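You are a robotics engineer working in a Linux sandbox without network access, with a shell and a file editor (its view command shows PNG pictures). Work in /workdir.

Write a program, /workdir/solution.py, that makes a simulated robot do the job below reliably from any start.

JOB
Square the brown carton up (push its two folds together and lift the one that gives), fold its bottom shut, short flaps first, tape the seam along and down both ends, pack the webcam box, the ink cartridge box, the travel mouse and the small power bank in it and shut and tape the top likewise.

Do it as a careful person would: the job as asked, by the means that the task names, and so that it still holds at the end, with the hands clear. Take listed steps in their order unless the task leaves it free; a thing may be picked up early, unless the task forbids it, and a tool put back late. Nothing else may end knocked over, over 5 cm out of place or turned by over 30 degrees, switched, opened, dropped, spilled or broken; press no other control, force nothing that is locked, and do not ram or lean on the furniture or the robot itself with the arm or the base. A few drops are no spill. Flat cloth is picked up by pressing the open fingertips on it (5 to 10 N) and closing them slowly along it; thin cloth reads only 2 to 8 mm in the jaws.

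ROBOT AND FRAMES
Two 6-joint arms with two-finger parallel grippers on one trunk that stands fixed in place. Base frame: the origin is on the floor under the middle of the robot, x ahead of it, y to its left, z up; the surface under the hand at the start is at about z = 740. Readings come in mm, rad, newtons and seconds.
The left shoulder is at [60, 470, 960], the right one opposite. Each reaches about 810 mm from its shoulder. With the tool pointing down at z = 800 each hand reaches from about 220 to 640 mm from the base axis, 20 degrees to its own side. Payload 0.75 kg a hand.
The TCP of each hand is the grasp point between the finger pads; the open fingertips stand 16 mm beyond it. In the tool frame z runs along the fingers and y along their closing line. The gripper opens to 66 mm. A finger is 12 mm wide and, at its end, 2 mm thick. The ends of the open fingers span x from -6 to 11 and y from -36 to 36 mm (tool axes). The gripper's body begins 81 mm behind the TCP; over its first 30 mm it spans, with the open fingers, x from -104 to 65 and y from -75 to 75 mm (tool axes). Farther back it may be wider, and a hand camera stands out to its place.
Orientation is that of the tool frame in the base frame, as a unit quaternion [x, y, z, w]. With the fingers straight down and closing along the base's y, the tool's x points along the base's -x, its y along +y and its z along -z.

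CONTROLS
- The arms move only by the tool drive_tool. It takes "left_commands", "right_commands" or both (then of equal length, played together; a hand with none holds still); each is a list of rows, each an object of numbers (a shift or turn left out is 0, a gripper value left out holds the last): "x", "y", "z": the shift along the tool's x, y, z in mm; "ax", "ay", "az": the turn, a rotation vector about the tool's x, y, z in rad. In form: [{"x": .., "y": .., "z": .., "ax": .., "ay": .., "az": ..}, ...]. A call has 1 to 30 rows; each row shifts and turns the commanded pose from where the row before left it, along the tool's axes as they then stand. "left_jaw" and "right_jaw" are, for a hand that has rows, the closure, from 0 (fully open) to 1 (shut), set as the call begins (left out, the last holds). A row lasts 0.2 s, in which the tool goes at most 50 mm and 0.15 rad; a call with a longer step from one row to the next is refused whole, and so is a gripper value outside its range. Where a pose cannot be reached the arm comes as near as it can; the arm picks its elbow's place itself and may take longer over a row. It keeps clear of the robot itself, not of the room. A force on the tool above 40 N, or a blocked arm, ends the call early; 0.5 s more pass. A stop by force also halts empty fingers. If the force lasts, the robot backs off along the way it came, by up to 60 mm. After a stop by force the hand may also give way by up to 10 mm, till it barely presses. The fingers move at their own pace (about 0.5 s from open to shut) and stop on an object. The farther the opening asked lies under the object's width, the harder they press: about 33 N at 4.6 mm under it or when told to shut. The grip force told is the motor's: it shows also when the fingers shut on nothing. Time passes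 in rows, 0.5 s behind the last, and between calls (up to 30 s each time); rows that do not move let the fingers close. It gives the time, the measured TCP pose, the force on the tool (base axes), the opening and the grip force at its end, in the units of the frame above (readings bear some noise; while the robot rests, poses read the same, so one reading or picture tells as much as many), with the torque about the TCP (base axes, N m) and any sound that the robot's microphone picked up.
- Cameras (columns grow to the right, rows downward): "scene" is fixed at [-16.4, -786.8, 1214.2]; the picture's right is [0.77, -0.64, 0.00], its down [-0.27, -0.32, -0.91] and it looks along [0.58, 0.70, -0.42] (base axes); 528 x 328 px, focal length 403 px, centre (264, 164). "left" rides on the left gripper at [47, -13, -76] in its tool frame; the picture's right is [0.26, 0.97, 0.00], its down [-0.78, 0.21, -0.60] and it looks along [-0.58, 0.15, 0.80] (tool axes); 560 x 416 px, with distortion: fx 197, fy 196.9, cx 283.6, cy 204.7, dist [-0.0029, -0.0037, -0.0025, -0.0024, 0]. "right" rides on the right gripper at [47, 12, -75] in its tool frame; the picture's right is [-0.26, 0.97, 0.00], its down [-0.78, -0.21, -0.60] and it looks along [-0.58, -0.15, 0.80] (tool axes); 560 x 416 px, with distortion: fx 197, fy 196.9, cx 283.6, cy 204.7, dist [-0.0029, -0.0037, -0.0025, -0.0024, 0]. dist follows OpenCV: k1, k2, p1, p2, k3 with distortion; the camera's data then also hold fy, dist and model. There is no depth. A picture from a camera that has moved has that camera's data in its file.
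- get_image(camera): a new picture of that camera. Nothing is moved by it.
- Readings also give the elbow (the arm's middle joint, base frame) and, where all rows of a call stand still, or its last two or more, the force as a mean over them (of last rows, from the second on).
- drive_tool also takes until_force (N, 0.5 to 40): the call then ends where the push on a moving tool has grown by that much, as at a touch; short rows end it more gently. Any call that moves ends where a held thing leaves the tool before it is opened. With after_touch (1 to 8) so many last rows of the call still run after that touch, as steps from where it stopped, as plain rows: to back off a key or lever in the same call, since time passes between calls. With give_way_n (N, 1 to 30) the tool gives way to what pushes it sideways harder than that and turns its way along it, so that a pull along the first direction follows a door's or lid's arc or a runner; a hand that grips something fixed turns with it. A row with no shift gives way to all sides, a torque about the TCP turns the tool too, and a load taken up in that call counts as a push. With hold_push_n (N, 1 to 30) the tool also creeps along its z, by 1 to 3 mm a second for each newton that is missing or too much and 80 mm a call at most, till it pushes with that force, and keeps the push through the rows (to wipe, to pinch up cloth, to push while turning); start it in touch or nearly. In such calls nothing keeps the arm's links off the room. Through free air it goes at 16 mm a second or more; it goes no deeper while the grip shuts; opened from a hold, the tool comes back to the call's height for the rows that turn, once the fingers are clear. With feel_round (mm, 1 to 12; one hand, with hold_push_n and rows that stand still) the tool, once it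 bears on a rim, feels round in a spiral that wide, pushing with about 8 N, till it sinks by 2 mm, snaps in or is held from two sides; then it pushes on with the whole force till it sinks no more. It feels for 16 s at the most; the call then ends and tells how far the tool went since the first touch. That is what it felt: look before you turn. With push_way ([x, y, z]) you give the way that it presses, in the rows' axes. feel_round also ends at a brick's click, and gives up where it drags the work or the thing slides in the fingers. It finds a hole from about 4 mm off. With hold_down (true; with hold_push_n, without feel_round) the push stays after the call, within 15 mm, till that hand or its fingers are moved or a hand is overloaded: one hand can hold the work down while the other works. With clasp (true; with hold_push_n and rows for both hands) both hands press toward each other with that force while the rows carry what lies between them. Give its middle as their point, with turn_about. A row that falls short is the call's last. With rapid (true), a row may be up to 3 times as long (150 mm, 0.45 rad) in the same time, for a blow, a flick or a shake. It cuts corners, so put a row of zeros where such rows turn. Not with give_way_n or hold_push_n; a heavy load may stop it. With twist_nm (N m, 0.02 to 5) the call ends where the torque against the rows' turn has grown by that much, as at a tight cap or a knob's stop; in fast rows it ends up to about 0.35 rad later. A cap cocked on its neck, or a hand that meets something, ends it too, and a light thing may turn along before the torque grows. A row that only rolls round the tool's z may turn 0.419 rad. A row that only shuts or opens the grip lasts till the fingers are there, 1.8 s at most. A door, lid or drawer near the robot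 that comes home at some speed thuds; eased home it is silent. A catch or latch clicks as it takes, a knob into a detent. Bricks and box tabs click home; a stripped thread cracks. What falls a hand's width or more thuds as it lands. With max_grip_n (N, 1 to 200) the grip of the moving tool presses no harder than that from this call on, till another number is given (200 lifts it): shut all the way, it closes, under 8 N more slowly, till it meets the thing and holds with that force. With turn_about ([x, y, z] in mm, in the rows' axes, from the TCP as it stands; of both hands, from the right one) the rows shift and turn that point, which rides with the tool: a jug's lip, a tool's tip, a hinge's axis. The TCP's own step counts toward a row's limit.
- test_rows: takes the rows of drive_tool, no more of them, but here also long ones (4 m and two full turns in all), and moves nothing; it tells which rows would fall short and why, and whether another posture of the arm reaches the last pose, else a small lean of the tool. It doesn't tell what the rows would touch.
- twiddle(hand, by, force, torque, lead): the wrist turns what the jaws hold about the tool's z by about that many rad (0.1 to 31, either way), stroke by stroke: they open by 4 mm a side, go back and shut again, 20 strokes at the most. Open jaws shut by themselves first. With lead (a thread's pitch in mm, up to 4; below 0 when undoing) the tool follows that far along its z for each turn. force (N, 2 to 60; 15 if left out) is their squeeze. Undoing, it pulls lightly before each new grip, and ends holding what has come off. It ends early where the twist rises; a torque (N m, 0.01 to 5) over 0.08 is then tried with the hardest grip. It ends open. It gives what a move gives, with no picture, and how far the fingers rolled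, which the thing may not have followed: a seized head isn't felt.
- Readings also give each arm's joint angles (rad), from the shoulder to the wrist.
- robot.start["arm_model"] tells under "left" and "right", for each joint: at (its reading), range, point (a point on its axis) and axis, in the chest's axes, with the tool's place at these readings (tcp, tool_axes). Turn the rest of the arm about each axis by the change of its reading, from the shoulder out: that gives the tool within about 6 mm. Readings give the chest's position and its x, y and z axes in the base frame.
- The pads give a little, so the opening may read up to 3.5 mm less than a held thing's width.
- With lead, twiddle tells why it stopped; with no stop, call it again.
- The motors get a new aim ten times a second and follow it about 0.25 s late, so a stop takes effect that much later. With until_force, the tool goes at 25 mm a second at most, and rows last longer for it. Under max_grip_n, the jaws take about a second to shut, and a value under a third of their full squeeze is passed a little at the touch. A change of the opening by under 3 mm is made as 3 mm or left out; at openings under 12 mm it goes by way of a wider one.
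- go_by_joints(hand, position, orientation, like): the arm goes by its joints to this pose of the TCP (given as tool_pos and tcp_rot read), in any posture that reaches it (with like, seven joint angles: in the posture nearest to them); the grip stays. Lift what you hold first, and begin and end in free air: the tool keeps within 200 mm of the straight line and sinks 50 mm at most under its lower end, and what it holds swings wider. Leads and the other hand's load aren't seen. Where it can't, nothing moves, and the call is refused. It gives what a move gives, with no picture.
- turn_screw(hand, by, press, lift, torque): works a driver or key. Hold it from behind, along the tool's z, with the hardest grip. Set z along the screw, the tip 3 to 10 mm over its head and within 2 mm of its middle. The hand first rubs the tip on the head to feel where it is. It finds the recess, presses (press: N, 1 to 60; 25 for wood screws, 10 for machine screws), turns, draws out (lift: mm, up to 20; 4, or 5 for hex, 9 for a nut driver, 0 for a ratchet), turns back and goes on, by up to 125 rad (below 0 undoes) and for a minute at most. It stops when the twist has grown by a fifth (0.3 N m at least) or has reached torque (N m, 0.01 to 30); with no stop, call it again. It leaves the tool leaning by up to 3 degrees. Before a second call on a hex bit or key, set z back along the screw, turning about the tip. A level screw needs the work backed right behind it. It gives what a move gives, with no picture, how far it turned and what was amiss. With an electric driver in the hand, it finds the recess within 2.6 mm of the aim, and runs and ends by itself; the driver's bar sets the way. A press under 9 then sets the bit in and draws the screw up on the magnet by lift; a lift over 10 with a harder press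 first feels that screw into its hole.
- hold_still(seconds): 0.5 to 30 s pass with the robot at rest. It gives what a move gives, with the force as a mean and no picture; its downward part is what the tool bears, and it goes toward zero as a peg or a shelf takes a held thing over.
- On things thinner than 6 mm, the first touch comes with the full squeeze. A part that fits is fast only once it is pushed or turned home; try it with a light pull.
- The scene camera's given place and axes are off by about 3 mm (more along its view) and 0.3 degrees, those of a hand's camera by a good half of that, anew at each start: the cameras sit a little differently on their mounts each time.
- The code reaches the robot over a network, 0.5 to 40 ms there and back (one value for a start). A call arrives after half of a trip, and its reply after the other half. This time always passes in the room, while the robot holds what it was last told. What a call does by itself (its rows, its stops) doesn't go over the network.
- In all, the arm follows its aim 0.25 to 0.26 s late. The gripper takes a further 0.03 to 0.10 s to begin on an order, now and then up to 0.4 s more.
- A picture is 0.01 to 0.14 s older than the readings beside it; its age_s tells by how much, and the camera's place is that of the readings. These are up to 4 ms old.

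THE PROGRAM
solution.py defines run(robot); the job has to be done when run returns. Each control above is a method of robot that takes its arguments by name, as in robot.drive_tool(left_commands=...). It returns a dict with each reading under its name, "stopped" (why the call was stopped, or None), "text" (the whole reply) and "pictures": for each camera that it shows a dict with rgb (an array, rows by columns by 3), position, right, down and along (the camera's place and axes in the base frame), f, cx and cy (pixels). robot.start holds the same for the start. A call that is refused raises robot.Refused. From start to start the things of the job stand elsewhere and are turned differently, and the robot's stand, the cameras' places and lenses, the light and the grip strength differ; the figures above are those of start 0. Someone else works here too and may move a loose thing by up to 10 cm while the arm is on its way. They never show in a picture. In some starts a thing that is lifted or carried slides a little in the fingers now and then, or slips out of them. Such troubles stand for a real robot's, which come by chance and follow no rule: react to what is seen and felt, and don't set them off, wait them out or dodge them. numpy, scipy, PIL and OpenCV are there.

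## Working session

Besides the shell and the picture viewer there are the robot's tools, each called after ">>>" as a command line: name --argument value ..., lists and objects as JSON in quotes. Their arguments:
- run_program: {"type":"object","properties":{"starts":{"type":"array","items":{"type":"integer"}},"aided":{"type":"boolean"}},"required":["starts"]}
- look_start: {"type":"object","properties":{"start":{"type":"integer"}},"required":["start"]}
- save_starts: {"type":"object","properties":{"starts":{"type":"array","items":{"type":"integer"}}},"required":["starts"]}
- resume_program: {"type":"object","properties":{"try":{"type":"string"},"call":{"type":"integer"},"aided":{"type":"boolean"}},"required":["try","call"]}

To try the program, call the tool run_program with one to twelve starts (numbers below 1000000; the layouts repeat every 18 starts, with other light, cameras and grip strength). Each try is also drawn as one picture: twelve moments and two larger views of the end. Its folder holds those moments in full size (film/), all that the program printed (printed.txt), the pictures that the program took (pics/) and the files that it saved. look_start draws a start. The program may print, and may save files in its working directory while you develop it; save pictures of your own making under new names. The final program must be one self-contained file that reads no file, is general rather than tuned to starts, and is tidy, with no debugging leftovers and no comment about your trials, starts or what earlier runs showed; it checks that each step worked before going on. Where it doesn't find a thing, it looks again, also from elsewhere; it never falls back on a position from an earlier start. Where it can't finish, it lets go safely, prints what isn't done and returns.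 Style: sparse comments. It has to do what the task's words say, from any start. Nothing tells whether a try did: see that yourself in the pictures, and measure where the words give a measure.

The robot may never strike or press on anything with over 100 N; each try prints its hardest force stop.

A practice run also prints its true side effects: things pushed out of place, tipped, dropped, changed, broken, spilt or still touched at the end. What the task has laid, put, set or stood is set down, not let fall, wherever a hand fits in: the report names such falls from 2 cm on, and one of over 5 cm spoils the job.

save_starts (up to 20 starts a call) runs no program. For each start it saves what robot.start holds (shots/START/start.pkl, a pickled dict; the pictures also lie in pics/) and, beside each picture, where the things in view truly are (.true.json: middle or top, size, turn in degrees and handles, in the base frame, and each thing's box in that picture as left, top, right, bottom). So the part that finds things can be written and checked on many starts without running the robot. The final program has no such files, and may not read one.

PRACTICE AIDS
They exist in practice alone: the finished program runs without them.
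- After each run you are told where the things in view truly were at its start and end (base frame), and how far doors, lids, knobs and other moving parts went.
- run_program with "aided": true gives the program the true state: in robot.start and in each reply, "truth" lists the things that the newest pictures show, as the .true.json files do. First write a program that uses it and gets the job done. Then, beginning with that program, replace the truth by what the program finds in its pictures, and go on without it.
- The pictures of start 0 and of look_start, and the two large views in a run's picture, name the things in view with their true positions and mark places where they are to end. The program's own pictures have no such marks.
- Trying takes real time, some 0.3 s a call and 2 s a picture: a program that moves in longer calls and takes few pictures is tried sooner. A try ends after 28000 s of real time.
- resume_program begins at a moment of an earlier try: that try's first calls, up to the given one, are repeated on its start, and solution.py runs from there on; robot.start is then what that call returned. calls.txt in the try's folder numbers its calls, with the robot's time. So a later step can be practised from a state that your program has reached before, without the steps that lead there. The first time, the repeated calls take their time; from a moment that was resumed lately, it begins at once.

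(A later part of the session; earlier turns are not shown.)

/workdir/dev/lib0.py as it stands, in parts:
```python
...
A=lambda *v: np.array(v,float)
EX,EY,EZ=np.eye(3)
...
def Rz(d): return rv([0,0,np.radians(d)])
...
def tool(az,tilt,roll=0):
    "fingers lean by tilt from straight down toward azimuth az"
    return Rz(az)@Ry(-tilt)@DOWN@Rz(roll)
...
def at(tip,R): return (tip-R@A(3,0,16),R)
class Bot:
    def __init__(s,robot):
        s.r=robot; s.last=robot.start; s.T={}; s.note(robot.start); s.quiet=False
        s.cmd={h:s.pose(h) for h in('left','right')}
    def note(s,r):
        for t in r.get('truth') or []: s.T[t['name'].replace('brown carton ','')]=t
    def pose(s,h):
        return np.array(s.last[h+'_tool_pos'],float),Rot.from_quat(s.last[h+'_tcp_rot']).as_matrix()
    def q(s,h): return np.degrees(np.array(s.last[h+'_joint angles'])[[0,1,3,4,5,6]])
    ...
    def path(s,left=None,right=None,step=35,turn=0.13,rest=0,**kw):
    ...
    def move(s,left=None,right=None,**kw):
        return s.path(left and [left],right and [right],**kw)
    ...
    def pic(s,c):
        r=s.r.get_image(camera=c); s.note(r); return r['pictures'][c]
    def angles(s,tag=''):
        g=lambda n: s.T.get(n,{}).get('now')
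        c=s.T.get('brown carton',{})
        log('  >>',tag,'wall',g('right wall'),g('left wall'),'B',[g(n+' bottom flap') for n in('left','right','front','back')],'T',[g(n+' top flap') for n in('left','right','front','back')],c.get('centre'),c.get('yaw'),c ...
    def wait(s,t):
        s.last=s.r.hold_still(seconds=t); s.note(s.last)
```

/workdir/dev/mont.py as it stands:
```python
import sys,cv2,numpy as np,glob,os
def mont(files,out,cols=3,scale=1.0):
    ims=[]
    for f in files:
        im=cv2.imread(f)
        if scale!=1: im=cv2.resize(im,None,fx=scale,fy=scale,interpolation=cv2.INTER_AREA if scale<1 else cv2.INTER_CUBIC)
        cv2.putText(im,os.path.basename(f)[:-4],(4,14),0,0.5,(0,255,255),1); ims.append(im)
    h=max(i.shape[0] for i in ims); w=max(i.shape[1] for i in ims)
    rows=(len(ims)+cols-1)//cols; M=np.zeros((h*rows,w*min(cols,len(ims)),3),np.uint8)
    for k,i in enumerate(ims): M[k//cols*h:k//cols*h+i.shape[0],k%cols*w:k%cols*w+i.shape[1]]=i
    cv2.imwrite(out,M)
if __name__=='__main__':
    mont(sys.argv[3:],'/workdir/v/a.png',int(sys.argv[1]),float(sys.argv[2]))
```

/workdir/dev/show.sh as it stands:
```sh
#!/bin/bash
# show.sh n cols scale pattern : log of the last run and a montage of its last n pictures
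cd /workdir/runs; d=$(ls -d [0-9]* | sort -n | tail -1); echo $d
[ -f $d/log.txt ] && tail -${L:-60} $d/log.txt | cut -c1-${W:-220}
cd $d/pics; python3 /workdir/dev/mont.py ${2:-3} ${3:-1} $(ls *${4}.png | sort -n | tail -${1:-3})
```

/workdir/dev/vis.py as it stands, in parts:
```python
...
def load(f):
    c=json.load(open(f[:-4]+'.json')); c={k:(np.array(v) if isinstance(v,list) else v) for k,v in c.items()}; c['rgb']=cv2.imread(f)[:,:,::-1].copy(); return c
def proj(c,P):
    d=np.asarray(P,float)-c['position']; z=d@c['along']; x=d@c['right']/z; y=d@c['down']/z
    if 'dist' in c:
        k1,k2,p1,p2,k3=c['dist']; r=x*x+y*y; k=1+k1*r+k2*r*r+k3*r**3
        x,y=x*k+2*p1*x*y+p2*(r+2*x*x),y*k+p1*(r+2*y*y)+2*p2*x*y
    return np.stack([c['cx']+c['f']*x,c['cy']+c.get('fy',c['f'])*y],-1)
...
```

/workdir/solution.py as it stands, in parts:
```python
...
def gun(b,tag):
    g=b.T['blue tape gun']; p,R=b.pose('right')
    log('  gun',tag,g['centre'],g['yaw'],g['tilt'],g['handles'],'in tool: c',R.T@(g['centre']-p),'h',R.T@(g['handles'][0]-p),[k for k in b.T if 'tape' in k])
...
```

>>> resume_program --try "006_start13" --call 12 --aided true

```text
start 13: the program ran to its end; ended at 28 s after 12 calls; force stops 0; side effects: spares gun is still touched; picture: runs/007_start13/film.png
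truly, at the start (base frame, mm): brown carton middle [501.0, -37.0, 742.0], turned -84.0 degrees; webcam box middle [617.0, 174.0, 765.0], turned -30.0 degrees; brown carton inside top [457.0, -42.0, 818.0], turned -84.0 degrees; ink cartridge box middle [528.0, 272.0, 764.0], turned 177.0 degrees; travel mouse middle [496.0, 129.0, 756.0], turned 72.0 degrees; small power bank middle [341.0, 312.0, 751.0], turned 120.0 degrees; brown carton front bottom flap middle [413.0, -47.0, 742.0], turned to 0.0 degrees (shut 90.0, open 0.0); brown carton left bottom flap middle [413.0, -12.0, 748.0], turned to 0.0 degrees (shut 90.0, open 0.0); brown carton back bottom flap middle [429.0, -196.0, 751.0], turned to 0.0 degrees (shut 90.0, open 0.0); brown carton left wall middle [497.0, -2.0, 748.0], turned to 2.0 degrees (shut 90.0, open 0.0); brown carton right bottom flap middle [437.0, -231.0, 744.0], turned to -0.0 degrees (shut 90.0, open 0.0); brown carton back wall middle [518.0, -186.0, 751.0], turned to 178.0 degrees (shut 90.0, open 0.0); brown carton left top flap middle [581.0, 7.0, 748.0], turned to 0.0 degrees (shut 90.0, open 0.0); brown carton front top flap middle [589.0, -27.0, 742.0], turned to 0.0 degrees (shut 90.0, open 0.0); brown carton back top flap middle [606.0, -176.0, 751.0], turned to 0.0 degrees (shut 90.0, open 0.0); brown carton right top flap middle [606.0, -212.0, 744.0], turned to -0.0 degrees (shut 90.0, open 0.0)
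truly, at the end (base frame, mm): brown carton middle [501.0, -37.0, 742.0], turned -84.0 degrees; webcam box middle [617.0, 174.0, 765.0], turned -30.0 degrees; brown carton inside top [457.0, -42.0, 818.0], turned -84.0 degrees; ink cartridge box middle [528.0, 272.0, 764.0], turned 177.0 degrees; travel mouse middle [496.0, 129.0, 756.0], turned 72.0 degrees; small power bank middle [341.0, 312.0, 751.0], turned 120.0 degrees; blue tape gun middle [514.0, -225.0, 934.0], turned -176.0 degrees; brown carton left bottom flap middle [413.0, -12.0, 748.0], turned to 0.0 degrees (shut 90.0, open 0.0); brown carton front bottom flap middle [413.0, -47.0, 742.0], turned to -0.0 degrees (shut 90.0, open 0.0); brown carton left wall middle [497.0, -2.0, 748.0], turned to 2.0 degrees (shut 90.0, open 0.0); brown carton back bottom flap middle [429.0, -196.0, 751.0], turned to 0.0 degrees (shut 90.0, open 0.0); brown carton left top flap middle [581.0, 7.0, 748.0], turned to 0.0 degrees (shut 90.0, open 0.0); brown carton back wall middle [518.0, -186.0, 751.0], turned to 178.0 degrees (shut 90.0, open 0.0); brown carton front top flap middle [589.0, -27.0, 742.0], turned to -0.0 degrees (shut 90.0, open 0.0); brown carton right wall middle [522.0, -221.0, 744.0], turned to 2.0 degrees (shut 90.0, open 0.0); brown carton right bottom flap middle [437.0, -231.0, 744.0], turned to 0.0 degrees (shut 90.0, open 0.0)
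truly, parts that move: brown carton front bottom flap turns from 90 (shut) to 0 (open) degrees: 0 at the start, 0 to 0 on the way, -0 at the end; brown carton left bottom flap turns from 90 (shut) to 0 (open) degrees: 0 at the start, 0 to 0 on the way, 0 at the end; brown carton back bottom flap turns from 90 (shut) to 0 (open) degrees: 0 at the start, 0 to 0 on the way, 0 at the end; brown carton left wall turns from 90 (shut) to 0 (open) degrees: 2 at the start, 2 to 2 on the way, 2 at the end; brown carton right bottom flap turns from 90 (shut) to 0 (open) degrees: -0 at the start, -0 to -0 on the way, 0 at the end; brown carton back wall turns from 90 (shut) to 0 (open) degrees: 178 at the start, 178 to 178 on the way, 178 at the end; brown carton left top flap turns from 90 (shut) to 0 (open) degrees: 0 at the start, 0 to 0 on the way, 0 at the end; brown carton front top flap turns from 90 (shut) to 0 (open) degrees: 0 at the start, 0 to 0 on the way, -0 at the end
```

```bash
/workdir/dev/show.sh 6 3
```

```text
007_start13
l t 19.3 cmd [370. -10. 830.] err [ 1.3  4.9 -2. ] [ 0.9 -0.2  0.5] F [-5.7, 9.4, 1.2] op 66.1 q [57 42 72 -2 52  3]
r t 19.3 cmd [ 535.8 -309.6 1007.2] err [ -6.7  -1.4 -12.5] [ 0.2  1.7 -0.5] F [-5.0, -2.1, -6.8] op 21.7 q [  24    4  111  -35   23 -134]
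  gun up [522.0, -329.0, 941.0] 178.0 84 [[530.0, -312.0, 1034.0]] in tool: c [-45.4  17.5  29.8] h [ 29.4   0.9 -26. ] ['blue tape gun']
r t 20.6 cmd [ 535.8 -309.6  972.2] err [-2.4  0.8 -0.1] [ 0.8  0.3 -0.3] F [1.2, -0.4, 0.6] op 21.7 q [  24    7  113  -46   19 -123]
  gun near [528.0, -327.0, 918.0] 170.0 86 [[533.0, -311.0, 1012.0]] in tool: c [-45.2  18.4  30.1] h [ 29.6   1.6 -26.8] ['blue tape gun']
r t 22.2 cmd [ 535.8 -309.6  947.2] err [0.4 2.4 6.9] [ 1.4 -0.7 -0.2] F [-0.1, 0.3, 5.7] op 21.7 q [  24    9  114  -59   15 -109]
  gun down [532.0, -325.0, 901.0] 156.0 87 [[535.0, -309.0, 995.0]] in tool: c [-44.1  18.5  29.4] h [ 30.4   0.7 -27.5] ['blue tape gun']
r t 23.9 cmd [ 530.6 -259.8  947.2] err [ 0.1 -4.7  7.7] [ 1.2 -0.8 -0.7] F [-5.3, -5.5, 5.1] op 21.7 q [  31   11  111  -61   21 -103]
  gun 50 [527.0, -282.0, 902.0] 155.0 87 [[530.0, -267.0, 996.0]] in tool: c [-43.6  18.1  29.8] h [ 30.9   1.7 -27.2] ['blue tape gun']
  >>  wall None 2.0 B [0.0, 0.0, 0.0, 0.0] T [0.0, 0.0, 0.0, 0.0] [501.0, -37.0, 746.0] -84.0 2
r t 25.8 cmd [ 524.3 -200.2  947.2] err [ 2.6 -4.4  9.5] [ 1.  -1.1 -0.5] F [-5.3, -6.4, 5.5] op 21.7 q [  38   16  103  -60   28 -100]
  gun 110 [523.0, -222.0, 904.0] 155.0 88 [[526.0, -207.0, 998.0]] in tool: c [-43.8  17.7  29.4] h [ 31.    1.7 -27.3] ['blue tape gun']
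  >>  wall None 2.0 B [0.0, 0.0, -0.0, 0.0] T [0.0, 0.0, 0.0, 0.0] [501.0, -37.0, 746.0] -84.0 2
r t 27.6 cmd [ 524.3 -200.2 1007.2] err [ -3.4  -4.9 -21.4] [-0.7  2.1 -0.7] F [2.1, 0.7, -11.1] op 21.7 q [  39   13   99  -46   35 -116]
  gun lift [514.0, -225.0, 934.0] -175.0 84 [[522.0, -207.0, 1027.0]] in tool: c [-43.8  18.7  29.2] h [ 30.6   2.4 -27.5] ['blue tape gun']
  >>  wall 2.0 2.0 B [0.0, 0.0, -0.0, 0.0] T [0.0, 0.0, -0.0, 0.0] [501.0, -37.0, 742.0] -84.0 0
```

View /workdir/v/a.png

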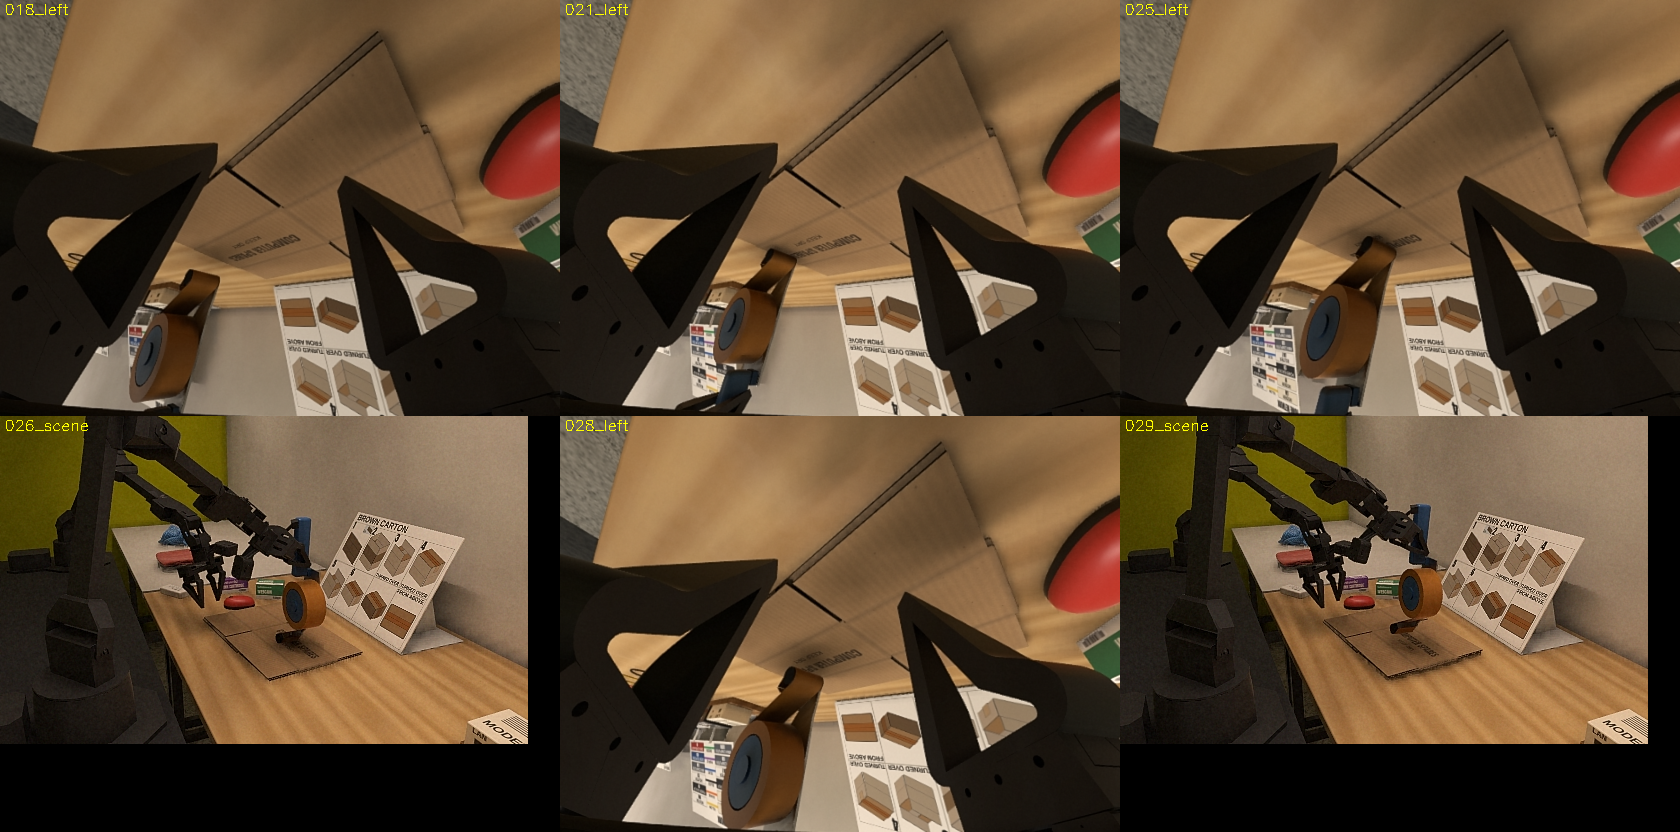

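```bash
cd /workdir
cat > dev/e1.py <<'EOF'
def on(pt,R,loc): return (pt-R@A(*loc),R)
def run(robot):
    b=Bot(robot)
    c=b.T['brown carton']; C=A(*c['centre'][:2],740); yaw=c['yaw']; e=Rz(yaw)@EX
    L=C-110*e; H=C+110*e+3*EZ
    RL=tool(yaw,36); RR=tool(yaw+180,35,90)
    LT=(9,0,16);RT=(3,-34,16)
    arc=lambda a,r: H+r*(e*np.cos(np.radians(a))+EZ*np.sin(np.radians(a)))
    b.move(left=on(L-25*e+60*EZ,RL,LT),right=on(arc(0,175)+60*EZ,RR,RT),left_jaw=1,right_jaw=0)
    b.move(left=on(L-20*e-2*EZ,RL,LT),right=on(arc(0,170)-5*EZ,RR,RT),step=15)
    b.move(left=on(L-3*e-2*EZ,RL,LT),right=on(arc(0,140)-4*EZ,RR,RT),step=8); b.angles()
    b.pic('right');b.pic('scene')
    for a,r in ((10,138),(25,136),(45,132),(60,122),(72,108),(84,102)):
        b.move(right=on(arc(a,r),RR,RT),step=8); b.angles(a)
    b.pic('right');b.pic('scene')
    b.move(left=on(L-120*e+90*EZ,RL,LT));b.angles('left off')
    for a,r in ((100,102),(115,102),(128,100)):
        b.move(right=on(arc(a,r),RR,RT),step=8); b.angles(a)
    b.wait(1);b.angles();b.pic('scene')
    b.move(right=on(arc(100,125),RR,RT),step=8); b.angles()
    b.move(right=on(arc(75,200),RR,RT),step=15); b.wait(1);b.angles();b.pic('scene')
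EOF
cat dev/lib0.py dev/e1.py > solution.py
```

```text
(no output)
```

>>> run_program --starts '[17]' --aided true

```text
start 17: the program ran to its end; ended at 27 s after 23 calls; force stops 0; side effects: none; picture: runs/008_start17/film.png
truly, at the start (base frame, mm): brown carton middle [430.0, -156.0, 742.0], turned -78.0 degrees; webcam box middle [330.0, 61.0, 765.0], turned -174.0 degrees; brown carton inside top [386.0, -165.0, 818.0], turned -78.0 degrees; ink cartridge box middle [507.0, 255.0, 764.0], turned 125.0 degrees; travel mouse middle [452.0, 78.0, 756.0], turned -115.0 degrees; small power bank middle [588.0, 127.0, 751.0], turned 7.0 degrees; brown carton left wall middle [422.0, -122.0, 748.0], turned to 2.0 degrees (shut 90.0, open 0.0); brown carton left bottom flap middle [339.0, -139.0, 748.0], turned to 0.0 degrees (shut 90.0, open 0.0); brown carton back bottom flap middle [374.0, -321.0, 751.0], turned to 0.0 degrees (shut 90.0, open 0.0); brown carton front bottom flap middle [343.0, -175.0, 742.0], turned to 0.0 degrees (shut 90.0, open 0.0); brown carton back wall middle [461.0, -303.0, 751.0], turned to 178.0 degrees (shut 90.0, open 0.0); brown carton left top flap middle [505.0, -104.0, 748.0], turned to 0.0 degrees (shut 90.0, open 0.0); brown carton right bottom flap middle [385.0, -355.0, 744.0], turned to -0.0 degrees (shut 90.0, open 0.0); brown carton right wall middle [468.0, -337.0, 744.0], turned to 2.0 degrees (shut 90.0, open 0.0); brown carton front top flap middle [517.0, -138.0, 742.0], turned to 0.0 degrees (shut 90.0, open 0.0); brown carton back top flap middle [548.0, -284.0, 751.0], turned to 0.0 degrees (shut 90.0, open 0.0)
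truly, at the end (base frame, mm): brown carton middle [391.0, -11.0, 742.0], turned -78.0 degrees; webcam box middle [318.0, 117.0, 765.0], turned -168.0 degrees; brown carton inside top [348.0, -21.0, 819.0], turned -78.0 degrees; ink cartridge box middle [507.0, 255.0, 764.0], turned 125.0 degrees; travel mouse middle [428.0, 140.0, 757.0], turned -80.0 degrees; small power bank middle [588.0, 127.0, 751.0], turned 7.0 degrees; brown carton left wall middle [384.0, 23.0, 748.0], turned to 2.0 degrees (shut 90.0, open 0.0); brown carton left top flap middle [467.0, 41.0, 748.0], turned to 0.1 degrees (shut 90.0, open 0.0); brown carton left bottom flap middle [301.0, 5.0, 748.0], turned to 0.1 degrees (shut 90.0, open 0.0); brown carton front top flap middle [478.0, 7.0, 742.0], turned to -0.0 degrees (shut 90.0, open 0.0); brown carton front bottom flap middle [305.0, -30.0, 742.0], turned to -0.0 degrees (shut 90.0, open 0.0); brown carton right wall middle [430.0, -193.0, 744.0], turned to 2.0 degrees (shut 90.0, open 0.0); brown carton back wall middle [423.0, -158.0, 751.0], turned to 178.0 degrees (shut 90.0, open 0.0); brown carton right top flap middle [513.0, -175.0, 744.0], turned to -0.0 degrees (shut 90.0, open 0.0); brown carton right bottom flap middle [347.0, -210.0, 744.0], turned to -0.0 degrees (shut 90.0, open 0.0); brown carton back top flap middle [510.0, -139.0, 751.0], turned to 0.4 degrees (shut 90.0, open 0.0)
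truly, parts that move: brown carton left wall turns from 90 (shut) to 0 (open) degrees: 2 at the start, 2 to 2 on the way, 2 at the end; brown carton left bottom flap turns from 90 (shut) to 0 (open) degrees: 0 at the start, 0 to 0.1 on the way, 0.1 at the end; brown carton back bottom flap turns from 90 (shut) to 0 (open) degrees: 0 at the start, 0 to 0.4 on the way, 0.4 at the end; brown carton front bottom flap turns from 90 (shut) to 0 (open) degrees: 0 at the start, 0 to 0 on the way, -0 at the end; brown carton back wall turns from 90 (shut) to 0 (open) degrees: 178 at the start, 178 to 178 on the way, 178 at the end; brown carton left top flap turns from 90 (shut) to 0 (open) degrees: 0 at the start, 0 to 0.1 on the way, 0.1 at the end; brown carton right bottom flap turns from 90 (shut) to 0 (open) degrees: -0 at the start, -0 to -0 on the way, -0 at the end; brown carton right wall turns from 90 (shut) to 0 (open) degrees: 2 at the start, 2 to 2 on the way, 2 at the end
```

```bash
/workdir/dev/show.sh 6 3
```

```text
008_start17
l t 3.0 cmd [401.5 -21.9 818.2] err [-3.7 -0.   2.4] [ 0.6 -0.1 -0.3] F [-6.7, 7.9, 3.0] op 0.0 q [ 50  41  83  34  29 -54]
r t 3.0 cmd [ 488.3 -415.9  835.6] err [-1.4  3.2  0.7] [ 0.2  0.3 -0.3] F [-8.7, 1.3, 1.6] op 65.9 q [ -7  33  94  36  70 -36]
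l t 4.5 cmd [402.5 -26.8 756.2] err [ 1.7 -2.7 12.7] [-0.6 -0.6 -0.1] F [-6.9, 8.6, 13.3] op 0.0 q [ 50  48  80  42  24 -63]
r t 4.5 cmd [ 487.3 -411.   770.6] err [2.5 1.4 5.8] [ 0.6 -0.  -0.2] F [-3.5, -1.4, 8.0] op 65.6 q [ -7  41  93  38  64 -41]
l t 5.8 cmd [406.1 -43.4 756.2] err [ 9.2  1.3 12.8] [-1.  -1.   0.3] F [-5.0, 10.2, 9.7] op 0.0 q [ 50  51  75  39  25 -59]
r t 5.8 cmd [ 481.  -381.6  771.6] err [  9.2 -27.4   4.6] [-0.2 -0.9 -2.5] F [2.6, -12.1, 9.9] op 65.9 q [ -7  40  95  39  61 -40]
  >>  wall 2.0 2.0 B [0.0, -0.0, 0.0, 0.0] T [0.0, -0.0, 0.0, 0.0] [430.0, -156.0, 742.0] -78.0 0
r t 7.3 cmd [ 480.2 -377.6  799.6] err [ 0.8  0.7 -7.1] [ 0.6  0.5 -0.1] F [8.7, -1.5, -7.1] op 65.9 q [ -3  37  96  39  63 -38]
  >> 10 wall 2.0 2.0 B [0.0, -0.0, 0.0, 0.0] T [0.0, -0.0, 0.0, 0.0] [426.0, -141.0, 746.0] -79.0 2
r t 8.8 cmd [ 477.5 -365.3  833.1] err [ 3.6 -8.9 -8.2] [ 0.3  0.4 -0.9] F [11.1, -4.5, -6.5] op 65.9 q [ -2  33  97  38  65 -34]
  >> 25 wall 2.0 2.0 B [0.0, -0.0, 0.0, 0.0] T [0.0, -0.0, 0.0, 0.0] [426.0, -141.0, 755.0] -79.0 7
r t 10.6 cmd [ 471.3 -336.   868.9] err [  4.8 -13.9  -9.1] [-0.2  0.3 -1.2] F [7.7, -5.0, -5.2] op 65.9 q [  1  28  97  38  67 -29]
  >> 45 wall 2.0 2.0 B [0.0, -0.0, 0.0, 0.0] T [0.0, -0.0, 0.0, 0.0] [426.0, -139.0, 771.0] -78.0 16
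r t 12.1 cmd [ 464.6 -304.4  881.3] err [ 2.9 -6.5 -6. ] [-0.1  0.5 -0.3] F [11.1, -1.5, -3.7] op 65.9 q [  6  26  98  39  67 -25]
  >> 60 wall 2.0 2.0 B [0.0, -0.0, 0.0, 0.0] T [0.0, -0.0, 0.0, 0.0] [426.0, -137.0, 785.0] -78.0 23
r t 13.5 cmd [ 458.9 -277.4  878.3] err [  8.1 -15.7  -4.9] [-0.2  0.1 -1.1] F [10.3, -5.5, -0.3] op 65.9 q [  9  26  98  39  64 -22]
  >> 72 wall 2.0 2.0 B [0.0, -0.0, 0.0, 0.0] T [0.0, -0.0, 0.0, 0.0] [427.0, -135.0, 789.0] -78.0 26
r t 14.6 cmd [ 454.1 -255.1  877. ] err [ 17.7 -36.7  -2.7] [-0.8 -0.6 -3.2] F [6.5, -14.4, 3.0] op 65.9 q [  9  25  98  39  62 -21]
  >> 84 wall 2.0 2.0 B [0.0, -0.0, 0.0, 0.0] T [0.0, -0.0, 0.0, 0.0] [427.0, -135.0, 790.0] -78.0 26
l t 16.3 cmd [381.7  71.1 848.2] err [ 0.2 -2.7 -3.9] [ 0.1  0.4 -0.2] F [6.2, -7.4, -3.0] op 0.0 q [ 44  27 104  48  27 -74]
  >> left off wall 2.0 2.0 B [0.0, -0.0, 0.0, 0.0] T [0.0, -0.0, 0.0, 0.0] [406.0, -73.0, 783.0] -77.0 22
r t 17.6 cmd [ 448.2 -227.4  876.1] err [ 1.3 -3.3 -0.1] [ 0.  -0.1  0.1] F [-2.8, -3.4, 0.5] op 65.9 q [ 17  25  98  41  60 -17]
  >> 100 wall 2.0 2.0 B [0.0, -0.0, 0.0, 0.0] T [0.0, -0.0, 0.0, 0.0] [404.0, -49.0, 783.0] -78.0 22
r t 19.0 cmd [ 443.  -202.5  868.1] err [-0.1 -4.  -0.7] [-0.1 -0.1  0. ] F [-7.8, -5.6, 1.5] op 65.9 q [ 20  27  98  42  58 -16]
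  >> 115 wall 2.0 2.0 B [0.0, -0.0, 0.0, 0.0] T [0.0, -0.0, 0.0, 0.0] [396.0, -23.0, 780.0] -78.0 21
r t 20.1 cmd [ 439.1 -184.5  854.4] err [ 0.1 -3.9 -0.9] [-0.1  0.   0.1] F [-9.6, -5.6, 1.3] op 65.9 q [ 23  29  98  43  55 -15]
  >> 128 wall 2.0 2.0 B [0.0, -0.0, 0.0, 0.0] T [0.0, -0.0, 0.0, 0.0] [390.0, -2.0, 776.0] -78.0 18
  >>  wall 2.0 2.0 B [0.0, -0.0, 0.0, 0.0] T [0.0, -0.0, 0.0, 0.0] [390.0, -2.0, 776.0] -78.0 18
r t 23.9 cmd [ 447.4 -223.5  898.7] err [ -5.3   2.  -10.5] [-0.1  1.3  0.6] F [-0.5, 0.0, -6.6] op 65.9 q [ 19  24  97  40  63 -14]
  >>  wall 2.0 2.0 B [0.0, -0.0, 0.0, 0.0] T [0.0, -0.0, 0.0, 0.0] [390.0, -6.0, 776.0] -78.0 18
r t 25.8 cmd [ 462.7 -295.3  968.8] err [ -3.1   2.  -10.3] [0.3 1.6 0.2] F [-0.6, 0.8, -5.9] op 65.9 q [  8  19  92  36  77 -14]
  >>  wall 2.0 2.0 B [0.1, -0.0, -0.0, 0.4] T [0.1, -0.0, 0.0, 0.4] [391.0, -11.0, 742.0] -78.0 0
```

View /workdir/v/a.png

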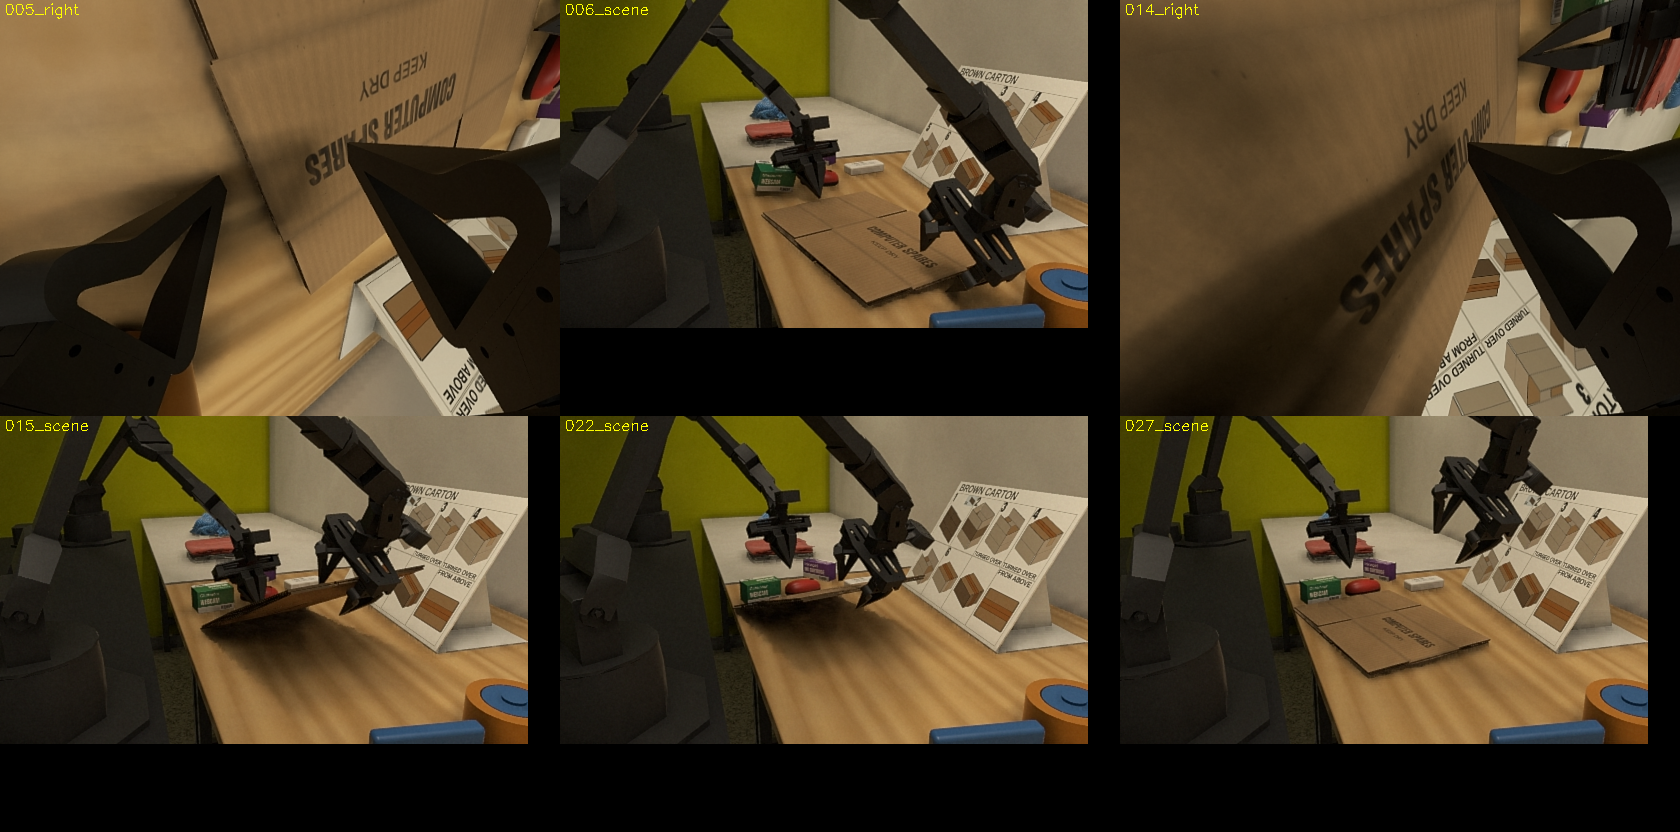

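```bash
cd /workdir; python3 - <<'EOF'
import sys;sys.path.insert(0,'dev')
from vis import *;from lib0 import *
out=[]
for i in range(18):
    acc=None
    for cn in ('scene','left','right'):
        c=load(f'shots/{i}/pics/000_{cn}.png')
        s=0.27
        U,V=np.meshgrid(np.arange(600,-900,-1/s),np.arange(900,100,-1/s))
        P=np.stack([V,U,0*U+740],-1); px=proj(c,P).astype(np.float32)
        im=cv2.remap(cv2.GaussianBlur(c['rgb'][:,:,::-1],(3,3),0),px[...,0],px[...,1],cv2.INTER_LINEAR)
        d=P-c['position']; im[(d@c['along'])<0.4*np.linalg.norm(d,axis=-1)]=0
        if acc is None: acc=im
        else:
            m=(acc.max(-1)<45)&(im.max(-1)>45); acc[m]=im[m]
    for y in range(-800,601,200): cv2.line(acc,(int((600-y)*s),0),(int((600-y)*s),300),(0,0,255) if y==0 else (120,120,0),1)
    for x in range(200,901,200): cv2.line(acc,(0,int((900-x)*s)),(500,int((900-x)*s)),(120,120,0),1)
    cv2.putText(acc,str(i),(3,15),0,0.6,(0,255,255),2)
    out.append(acc)
out+=[out[0]*0]*2
cv2.imwrite('v/a.png',np.vstack([np.hstack(out[4*r:4*r+4]) for r in range(5)]))
EOF
```

```text
(no output)
```

View /workdir/v/a.png

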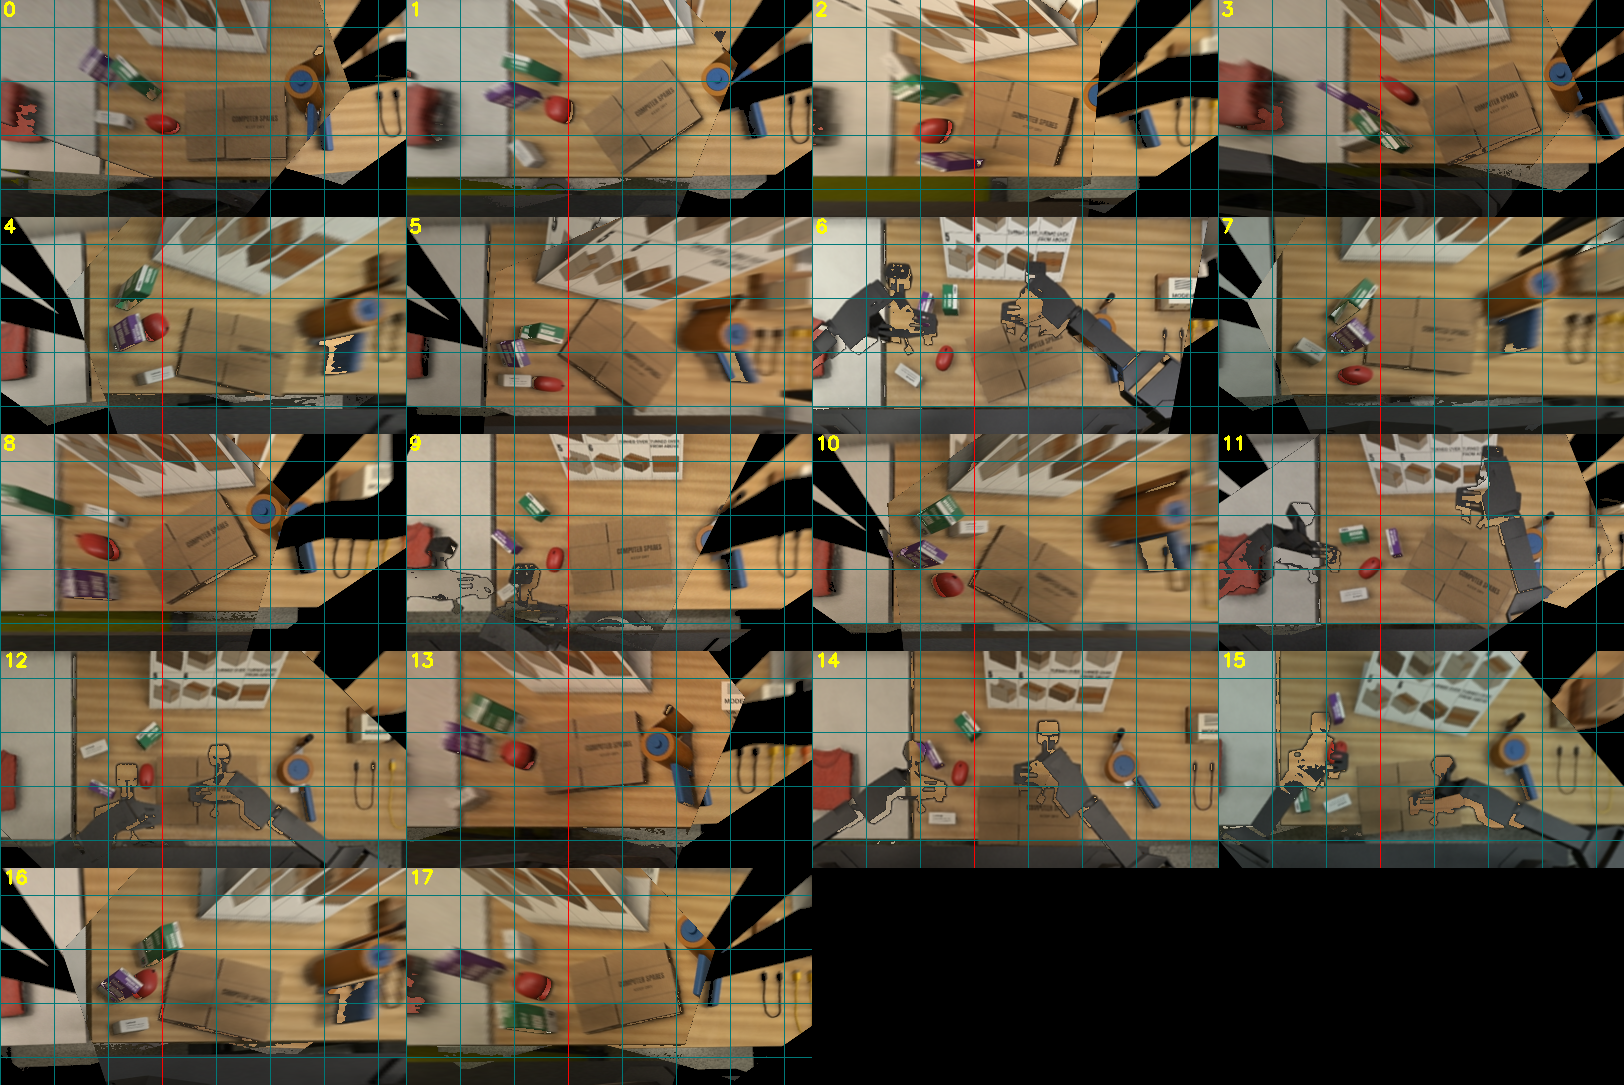

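```bash
cd /workdir
python3 - <<'EOF'
s=open('dev/lib0.py').read()
s=s.replace("class Bot:","def on(pt,R,loc): return (pt-R@A(*loc),R)\nclass Bot:")
open('dev/lib0.py','w').write(s)
EOF
cat > dev/e1.py <<'EOF'
def run(robot):
    b=Bot(robot)
    c=b.T['brown carton']; C=A(*c['centre'][:2],740); yaw=c['yaw']; e=Rz(yaw)@EX
    L=C-110*e; H=C+110*e+3*EZ
    RL=tool(yaw,28); RR=tool(yaw+180,30,90)
    LT=(9,0,16);RT=(3,-34,16)
    arc=lambda a,r: H+r*(e*np.cos(np.radians(a))+EZ*np.sin(np.radians(a)))
    b.move(left=on(L-25*e+60*EZ,RL,LT),right=on(arc(0,175)+60*EZ,RR,RT),left_jaw=1,right_jaw=0)
    b.move(left=on(L-20*e-5*EZ,RL,LT),right=on(arc(0,170)-5*EZ,RR,RT),step=15)
    b.move(left=on(L+10*e-8*EZ,RL,LT),right=on(arc(0,130)-4*EZ,RR,RT),step=8); b.angles()
    for a,r in ((10,128),(20,124),(20,118)):
        b.move(right=on(arc(a,r),RR,RT),step=8); b.angles(a)
    b.wait(1);b.angles();b.pic('right');b.pic('scene')
    for a,r in ((45,124),(60,118),(72,108),(84,102)):
        b.move(right=on(arc(a,r),RR,RT),step=8); b.angles(a)
    b.pic('right');b.pic('scene')
EOF
cat dev/lib0.py dev/e1.py > solution.py
```

```text
(no output)
```

>>> run_program --starts '[17]' --aided true

```text
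start 17: the program ran to its end; ended at 18 s after 15 calls; force stops 0; side effects: spares carton left is still touched; spares carton right is still touched; picture: runs/009_start17/film.png
truly, at the start (base frame, mm): brown carton middle [430.0, -156.0, 742.0], turned -78.0 degrees; webcam box middle [330.0, 61.0, 765.0], turned -174.0 degrees; brown carton inside top [386.0, -165.0, 818.0], turned -78.0 degrees; ink cartridge box middle [507.0, 255.0, 764.0], turned 125.0 degrees; travel mouse middle [452.0, 78.0, 756.0], turned -115.0 degrees; small power bank middle [588.0, 127.0, 751.0], turned 7.0 degrees; brown carton left wall middle [422.0, -122.0, 748.0], turned to 2.0 degrees (shut 90.0, open 0.0); brown carton left bottom flap middle [339.0, -139.0, 748.0], turned to 0.0 degrees (shut 90.0, open 0.0); brown carton back bottom flap middle [374.0, -321.0, 751.0], turned to 0.0 degrees (shut 90.0, open 0.0); brown carton front bottom flap middle [343.0, -175.0, 742.0], turned to 0.0 degrees (shut 90.0, open 0.0); brown carton back wall middle [461.0, -303.0, 751.0], turned to 178.0 degrees (shut 90.0, open 0.0); brown carton left top flap middle [505.0, -104.0, 748.0], turned to 0.0 degrees (shut 90.0, open 0.0); brown carton right bottom flap middle [385.0, -355.0, 744.0], turned to -0.0 degrees (shut 90.0, open 0.0); brown carton right wall middle [468.0, -337.0, 744.0], turned to 2.0 degrees (shut 90.0, open 0.0); brown carton front top flap middle [517.0, -138.0, 742.0], turned to 0.0 degrees (shut 90.0, open 0.0); brown carton back top flap middle [548.0, -284.0, 751.0], turned to 0.0 degrees (shut 90.0, open 0.0)
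truly, at the end (base frame, mm): brown carton middle [434.0, -157.0, 795.0], turned -80.0 degrees; webcam box middle [330.0, 61.0, 765.0], turned -174.0 degrees; brown carton inside top [386.0, -129.0, 864.0], turned -80.0 degrees; ink cartridge box middle [507.0, 255.0, 764.0], turned 125.0 degrees; travel mouse middle [452.0, 78.0, 756.0], turned -115.0 degrees; small power bank middle [588.0, 127.0, 751.0], turned 7.0 degrees; brown carton right wall middle [461.0, -318.0, 883.0], turned to 2.0 degrees (shut 90.0, open 0.0); brown carton back wall middle [455.0, -284.0, 872.0], turned to 178.0 degrees (shut 90.0, open 0.0); brown carton right top flap middle [545.0, -305.0, 880.0], turned to -0.0 degrees (shut 90.0, open 0.0); brown carton back top flap middle [543.0, -271.0, 869.0], turned to 0.0 degrees (shut 90.0, open 0.0); brown carton left wall middle [428.0, -124.0, 785.0], turned to 2.0 degrees (shut 90.0, open 0.0); brown carton right bottom flap middle [377.0, -331.0, 885.0], turned to -0.0 degrees (shut 90.0, open 0.0); brown carton left top flap middle [512.0, -111.0, 782.0], turned to 0.0 degrees (shut 90.0, open 0.0); brown carton back bottom flap middle [368.0, -298.0, 875.0], turned to 0.0 degrees (shut 90.0, open 0.0); brown carton left bottom flap middle [344.0, -137.0, 787.0], turned to -0.0 degrees (shut 90.0, open 0.0); brown carton front top flap middle [521.0, -144.0, 792.0], turned to 0.0 degrees (shut 90.0, open 0.0)
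truly, parts that move: brown carton left wall turns from 90 (shut) to 0 (open) degrees: 2 at the start, 2 to 2 on the way, 2 at the end; brown carton left bottom flap turns from 90 (shut) to 0 (open) degrees: 0 at the start, 0 to 0 on the way, -0 at the end; brown carton back bottom flap turns from 90 (shut) to 0 (open) degrees: 0 at the start, 0 to 0 on the way, 0 at the end; brown carton front bottom flap turns from 90 (shut) to 0 (open) degrees: 0 at the start, 0 to 0.4 on the way, 0.4 at the end; brown carton back wall turns from 90 (shut) to 0 (open) degrees: 178 at the start, 178 to 178 on the way, 178 at the end; brown carton left top flap turns from 90 (shut) to 0 (open) degrees: 0 at the start, 0 to 0 on the way, 0 at the end; brown carton right bottom flap turns from 90 (shut) to 0 (open) degrees: -0 at the start, -0 to -0 on the way, -0 at the end; brown carton right wall turns from 90 (shut) to 0 (open) degrees: 2 at the start, 2 to 2 on the way, 2 at the end
```

```bash
/workdir/dev/show.sh 4 4 0.8
```

```text
009_start17
l t 3.2 cmd [402.  -24.4 818.4] err [-3.2 -2.1  2.5] [ 0.2 -0.1 -0.3] F [-5.4, 6.7, 2.4] op 0.0 q [ 52  44  74  19  39 -39]
r t 3.2 cmd [ 487.7 -413.2  833.9] err [-1.9  4.   0.5] [0.3 0.5 0.1] F [-6.9, 1.0, 1.9] op 65.9 q [ -5  32  95  32  67 -33]
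l t 4.8 cmd [403.1 -29.3 753.4] err [-1.4 -0.3  7.2] [ 0.2 -0.  -0.2] F [-10.5, 13.8, 11.4] op 0.0 q [ 52  51  73  22  33 -43]
r t 4.8 cmd [ 486.7 -408.3  768.9] err [3.8 1.6 5.1] [ 0.5 -0.5 -0.3] F [0.6, -1.5, 6.4] op 65.9 q [ -5  39  95  34  60 -38]
l t 6.5 cmd [409.3 -58.6 750.4] err [13.3  7.4 10.1] [-0.1 -0.9  0.7] F [-9.7, 20.1, 11.1] op 0.0 q [ 52  56  62  19  37 -38]
r t 6.5 cmd [ 478.4 -369.2  769.9] err [ 12.6 -34.    3.6] [-0.7 -1.5 -3.1] F [6.4, -13.9, 7.1] op 65.9 q [ -4  38  97  35  56 -36]
  >>  wall 2.0 2.0 B [0.0, -0.0, 0.0, 0.0] T [0.0, -0.0, 0.0, 0.0] [434.0, -172.0, 742.0] -78.0 0
r t 7.9 cmd [ 477.6 -365.3  796.1] err [  9.6 -35.9  -6.6] [-0.9 -0.8 -3.8] F [9.7, -15.2, -6.0] op 65.9 q [ -3  35  98  34  58 -34]
  >> 10 wall 2.0 2.0 B [0.0, -0.0, 0.0, 0.0] T [0.0, -0.0, 0.0, 0.0] [433.0, -171.0, 747.0] -79.0 2
r t 9.0 cmd [ 475.6 -356.   816.3] err [ 11.7 -41.7  -7. ] [-1.2 -0.9 -4.1] F [10.6, -17.7, -4.0] op 66.2 q [ -3  33  98  33  59 -31]
  >> 20 wall 2.0 2.0 B [0.0, -0.0, 0.0, 0.0] T [0.0, -0.0, 0.0, 0.0] [433.0, -169.0, 752.0] -79.0 6
r t 9.8 cmd [ 474.4 -350.5  814.2] err [ 12.2 -46.2  -5.5] [-1.4 -0.8 -4.2] F [11.0, -18.3, -2.0] op 66.2 q [ -3  33  98  33  59 -31]
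  >> 20 wall 2.0 2.0 B [0.0, -0.0, 0.0, 0.0] T [0.0, -0.0, 0.0, 0.0] [433.0, -167.0, 752.0] -79.0 5
  >>  wall 2.0 2.0 B [0.0, -0.0, 0.0, 0.0] T [0.0, -0.0, 0.0, 0.0] [433.0, -167.0, 752.0] -79.0 5
r t 13.4 cmd [ 469.6 -327.8  861.5] err [ 1.7 -9.9 -6.7] [-0.   0.5 -1.2] F [5.5, -3.1, -4.1] op 65.9 q [  5  27  98  34  63 -24]
  >> 45 wall 2.0 2.0 B [0.0, -0.0, 0.2, 0.0] T [0.0, -0.0, 0.0, 0.0] [433.0, -162.0, 784.0] -81.0 22
r t 14.9 cmd [ 463.6 -299.7  876. ] err [  6.  -21.3  -6. ] [-0.3  0.5 -2.5] F [-0.2, -9.6, -2.3] op 65.9 q [  7  25  98  34  63 -20]
  >> 60 wall 2.0 2.0 B [-0.0, -0.0, 0.4, 0.0] T [0.0, -0.0, 0.0, 0.0] [432.0, -159.0, 791.0] -81.0 26
r t 16.2 cmd [ 458.3 -274.6  876.6] err [ 16.3 -42.2  -1.3] [-0.8 -0.6 -4.4] F [-0.5, -17.3, 3.7] op 65.9 q [  8  24  98  34  62 -17]
  >> 72 wall 2.0 2.0 B [-0.0, -0.0, 0.4, 0.0] T [0.0, -0.0, 0.0, 0.0] [432.0, -158.0, 794.0] -81.0 27
r t 17.7 cmd [ 453.6 -252.4  875.3] err [ 27.2 -63.2   2.2] [-1.5 -1.4 -6. ] F [-1.4, -0.1, 0.0] op 65.9 q [  8  24  98  33  61 -15]
   !! ['stops so far: 1', 'stopped in row 3 (right hand): the arm was blocked (hand on something outside); the commanded pose is now the measured one']
  >> 84 wall 2.0 2.0 B [-0.0, -0.0, 0.4, 0.0] T [0.0, -0.0, 0.0, 0.0] [433.0, -157.0, 795.0] -80.0 28
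```

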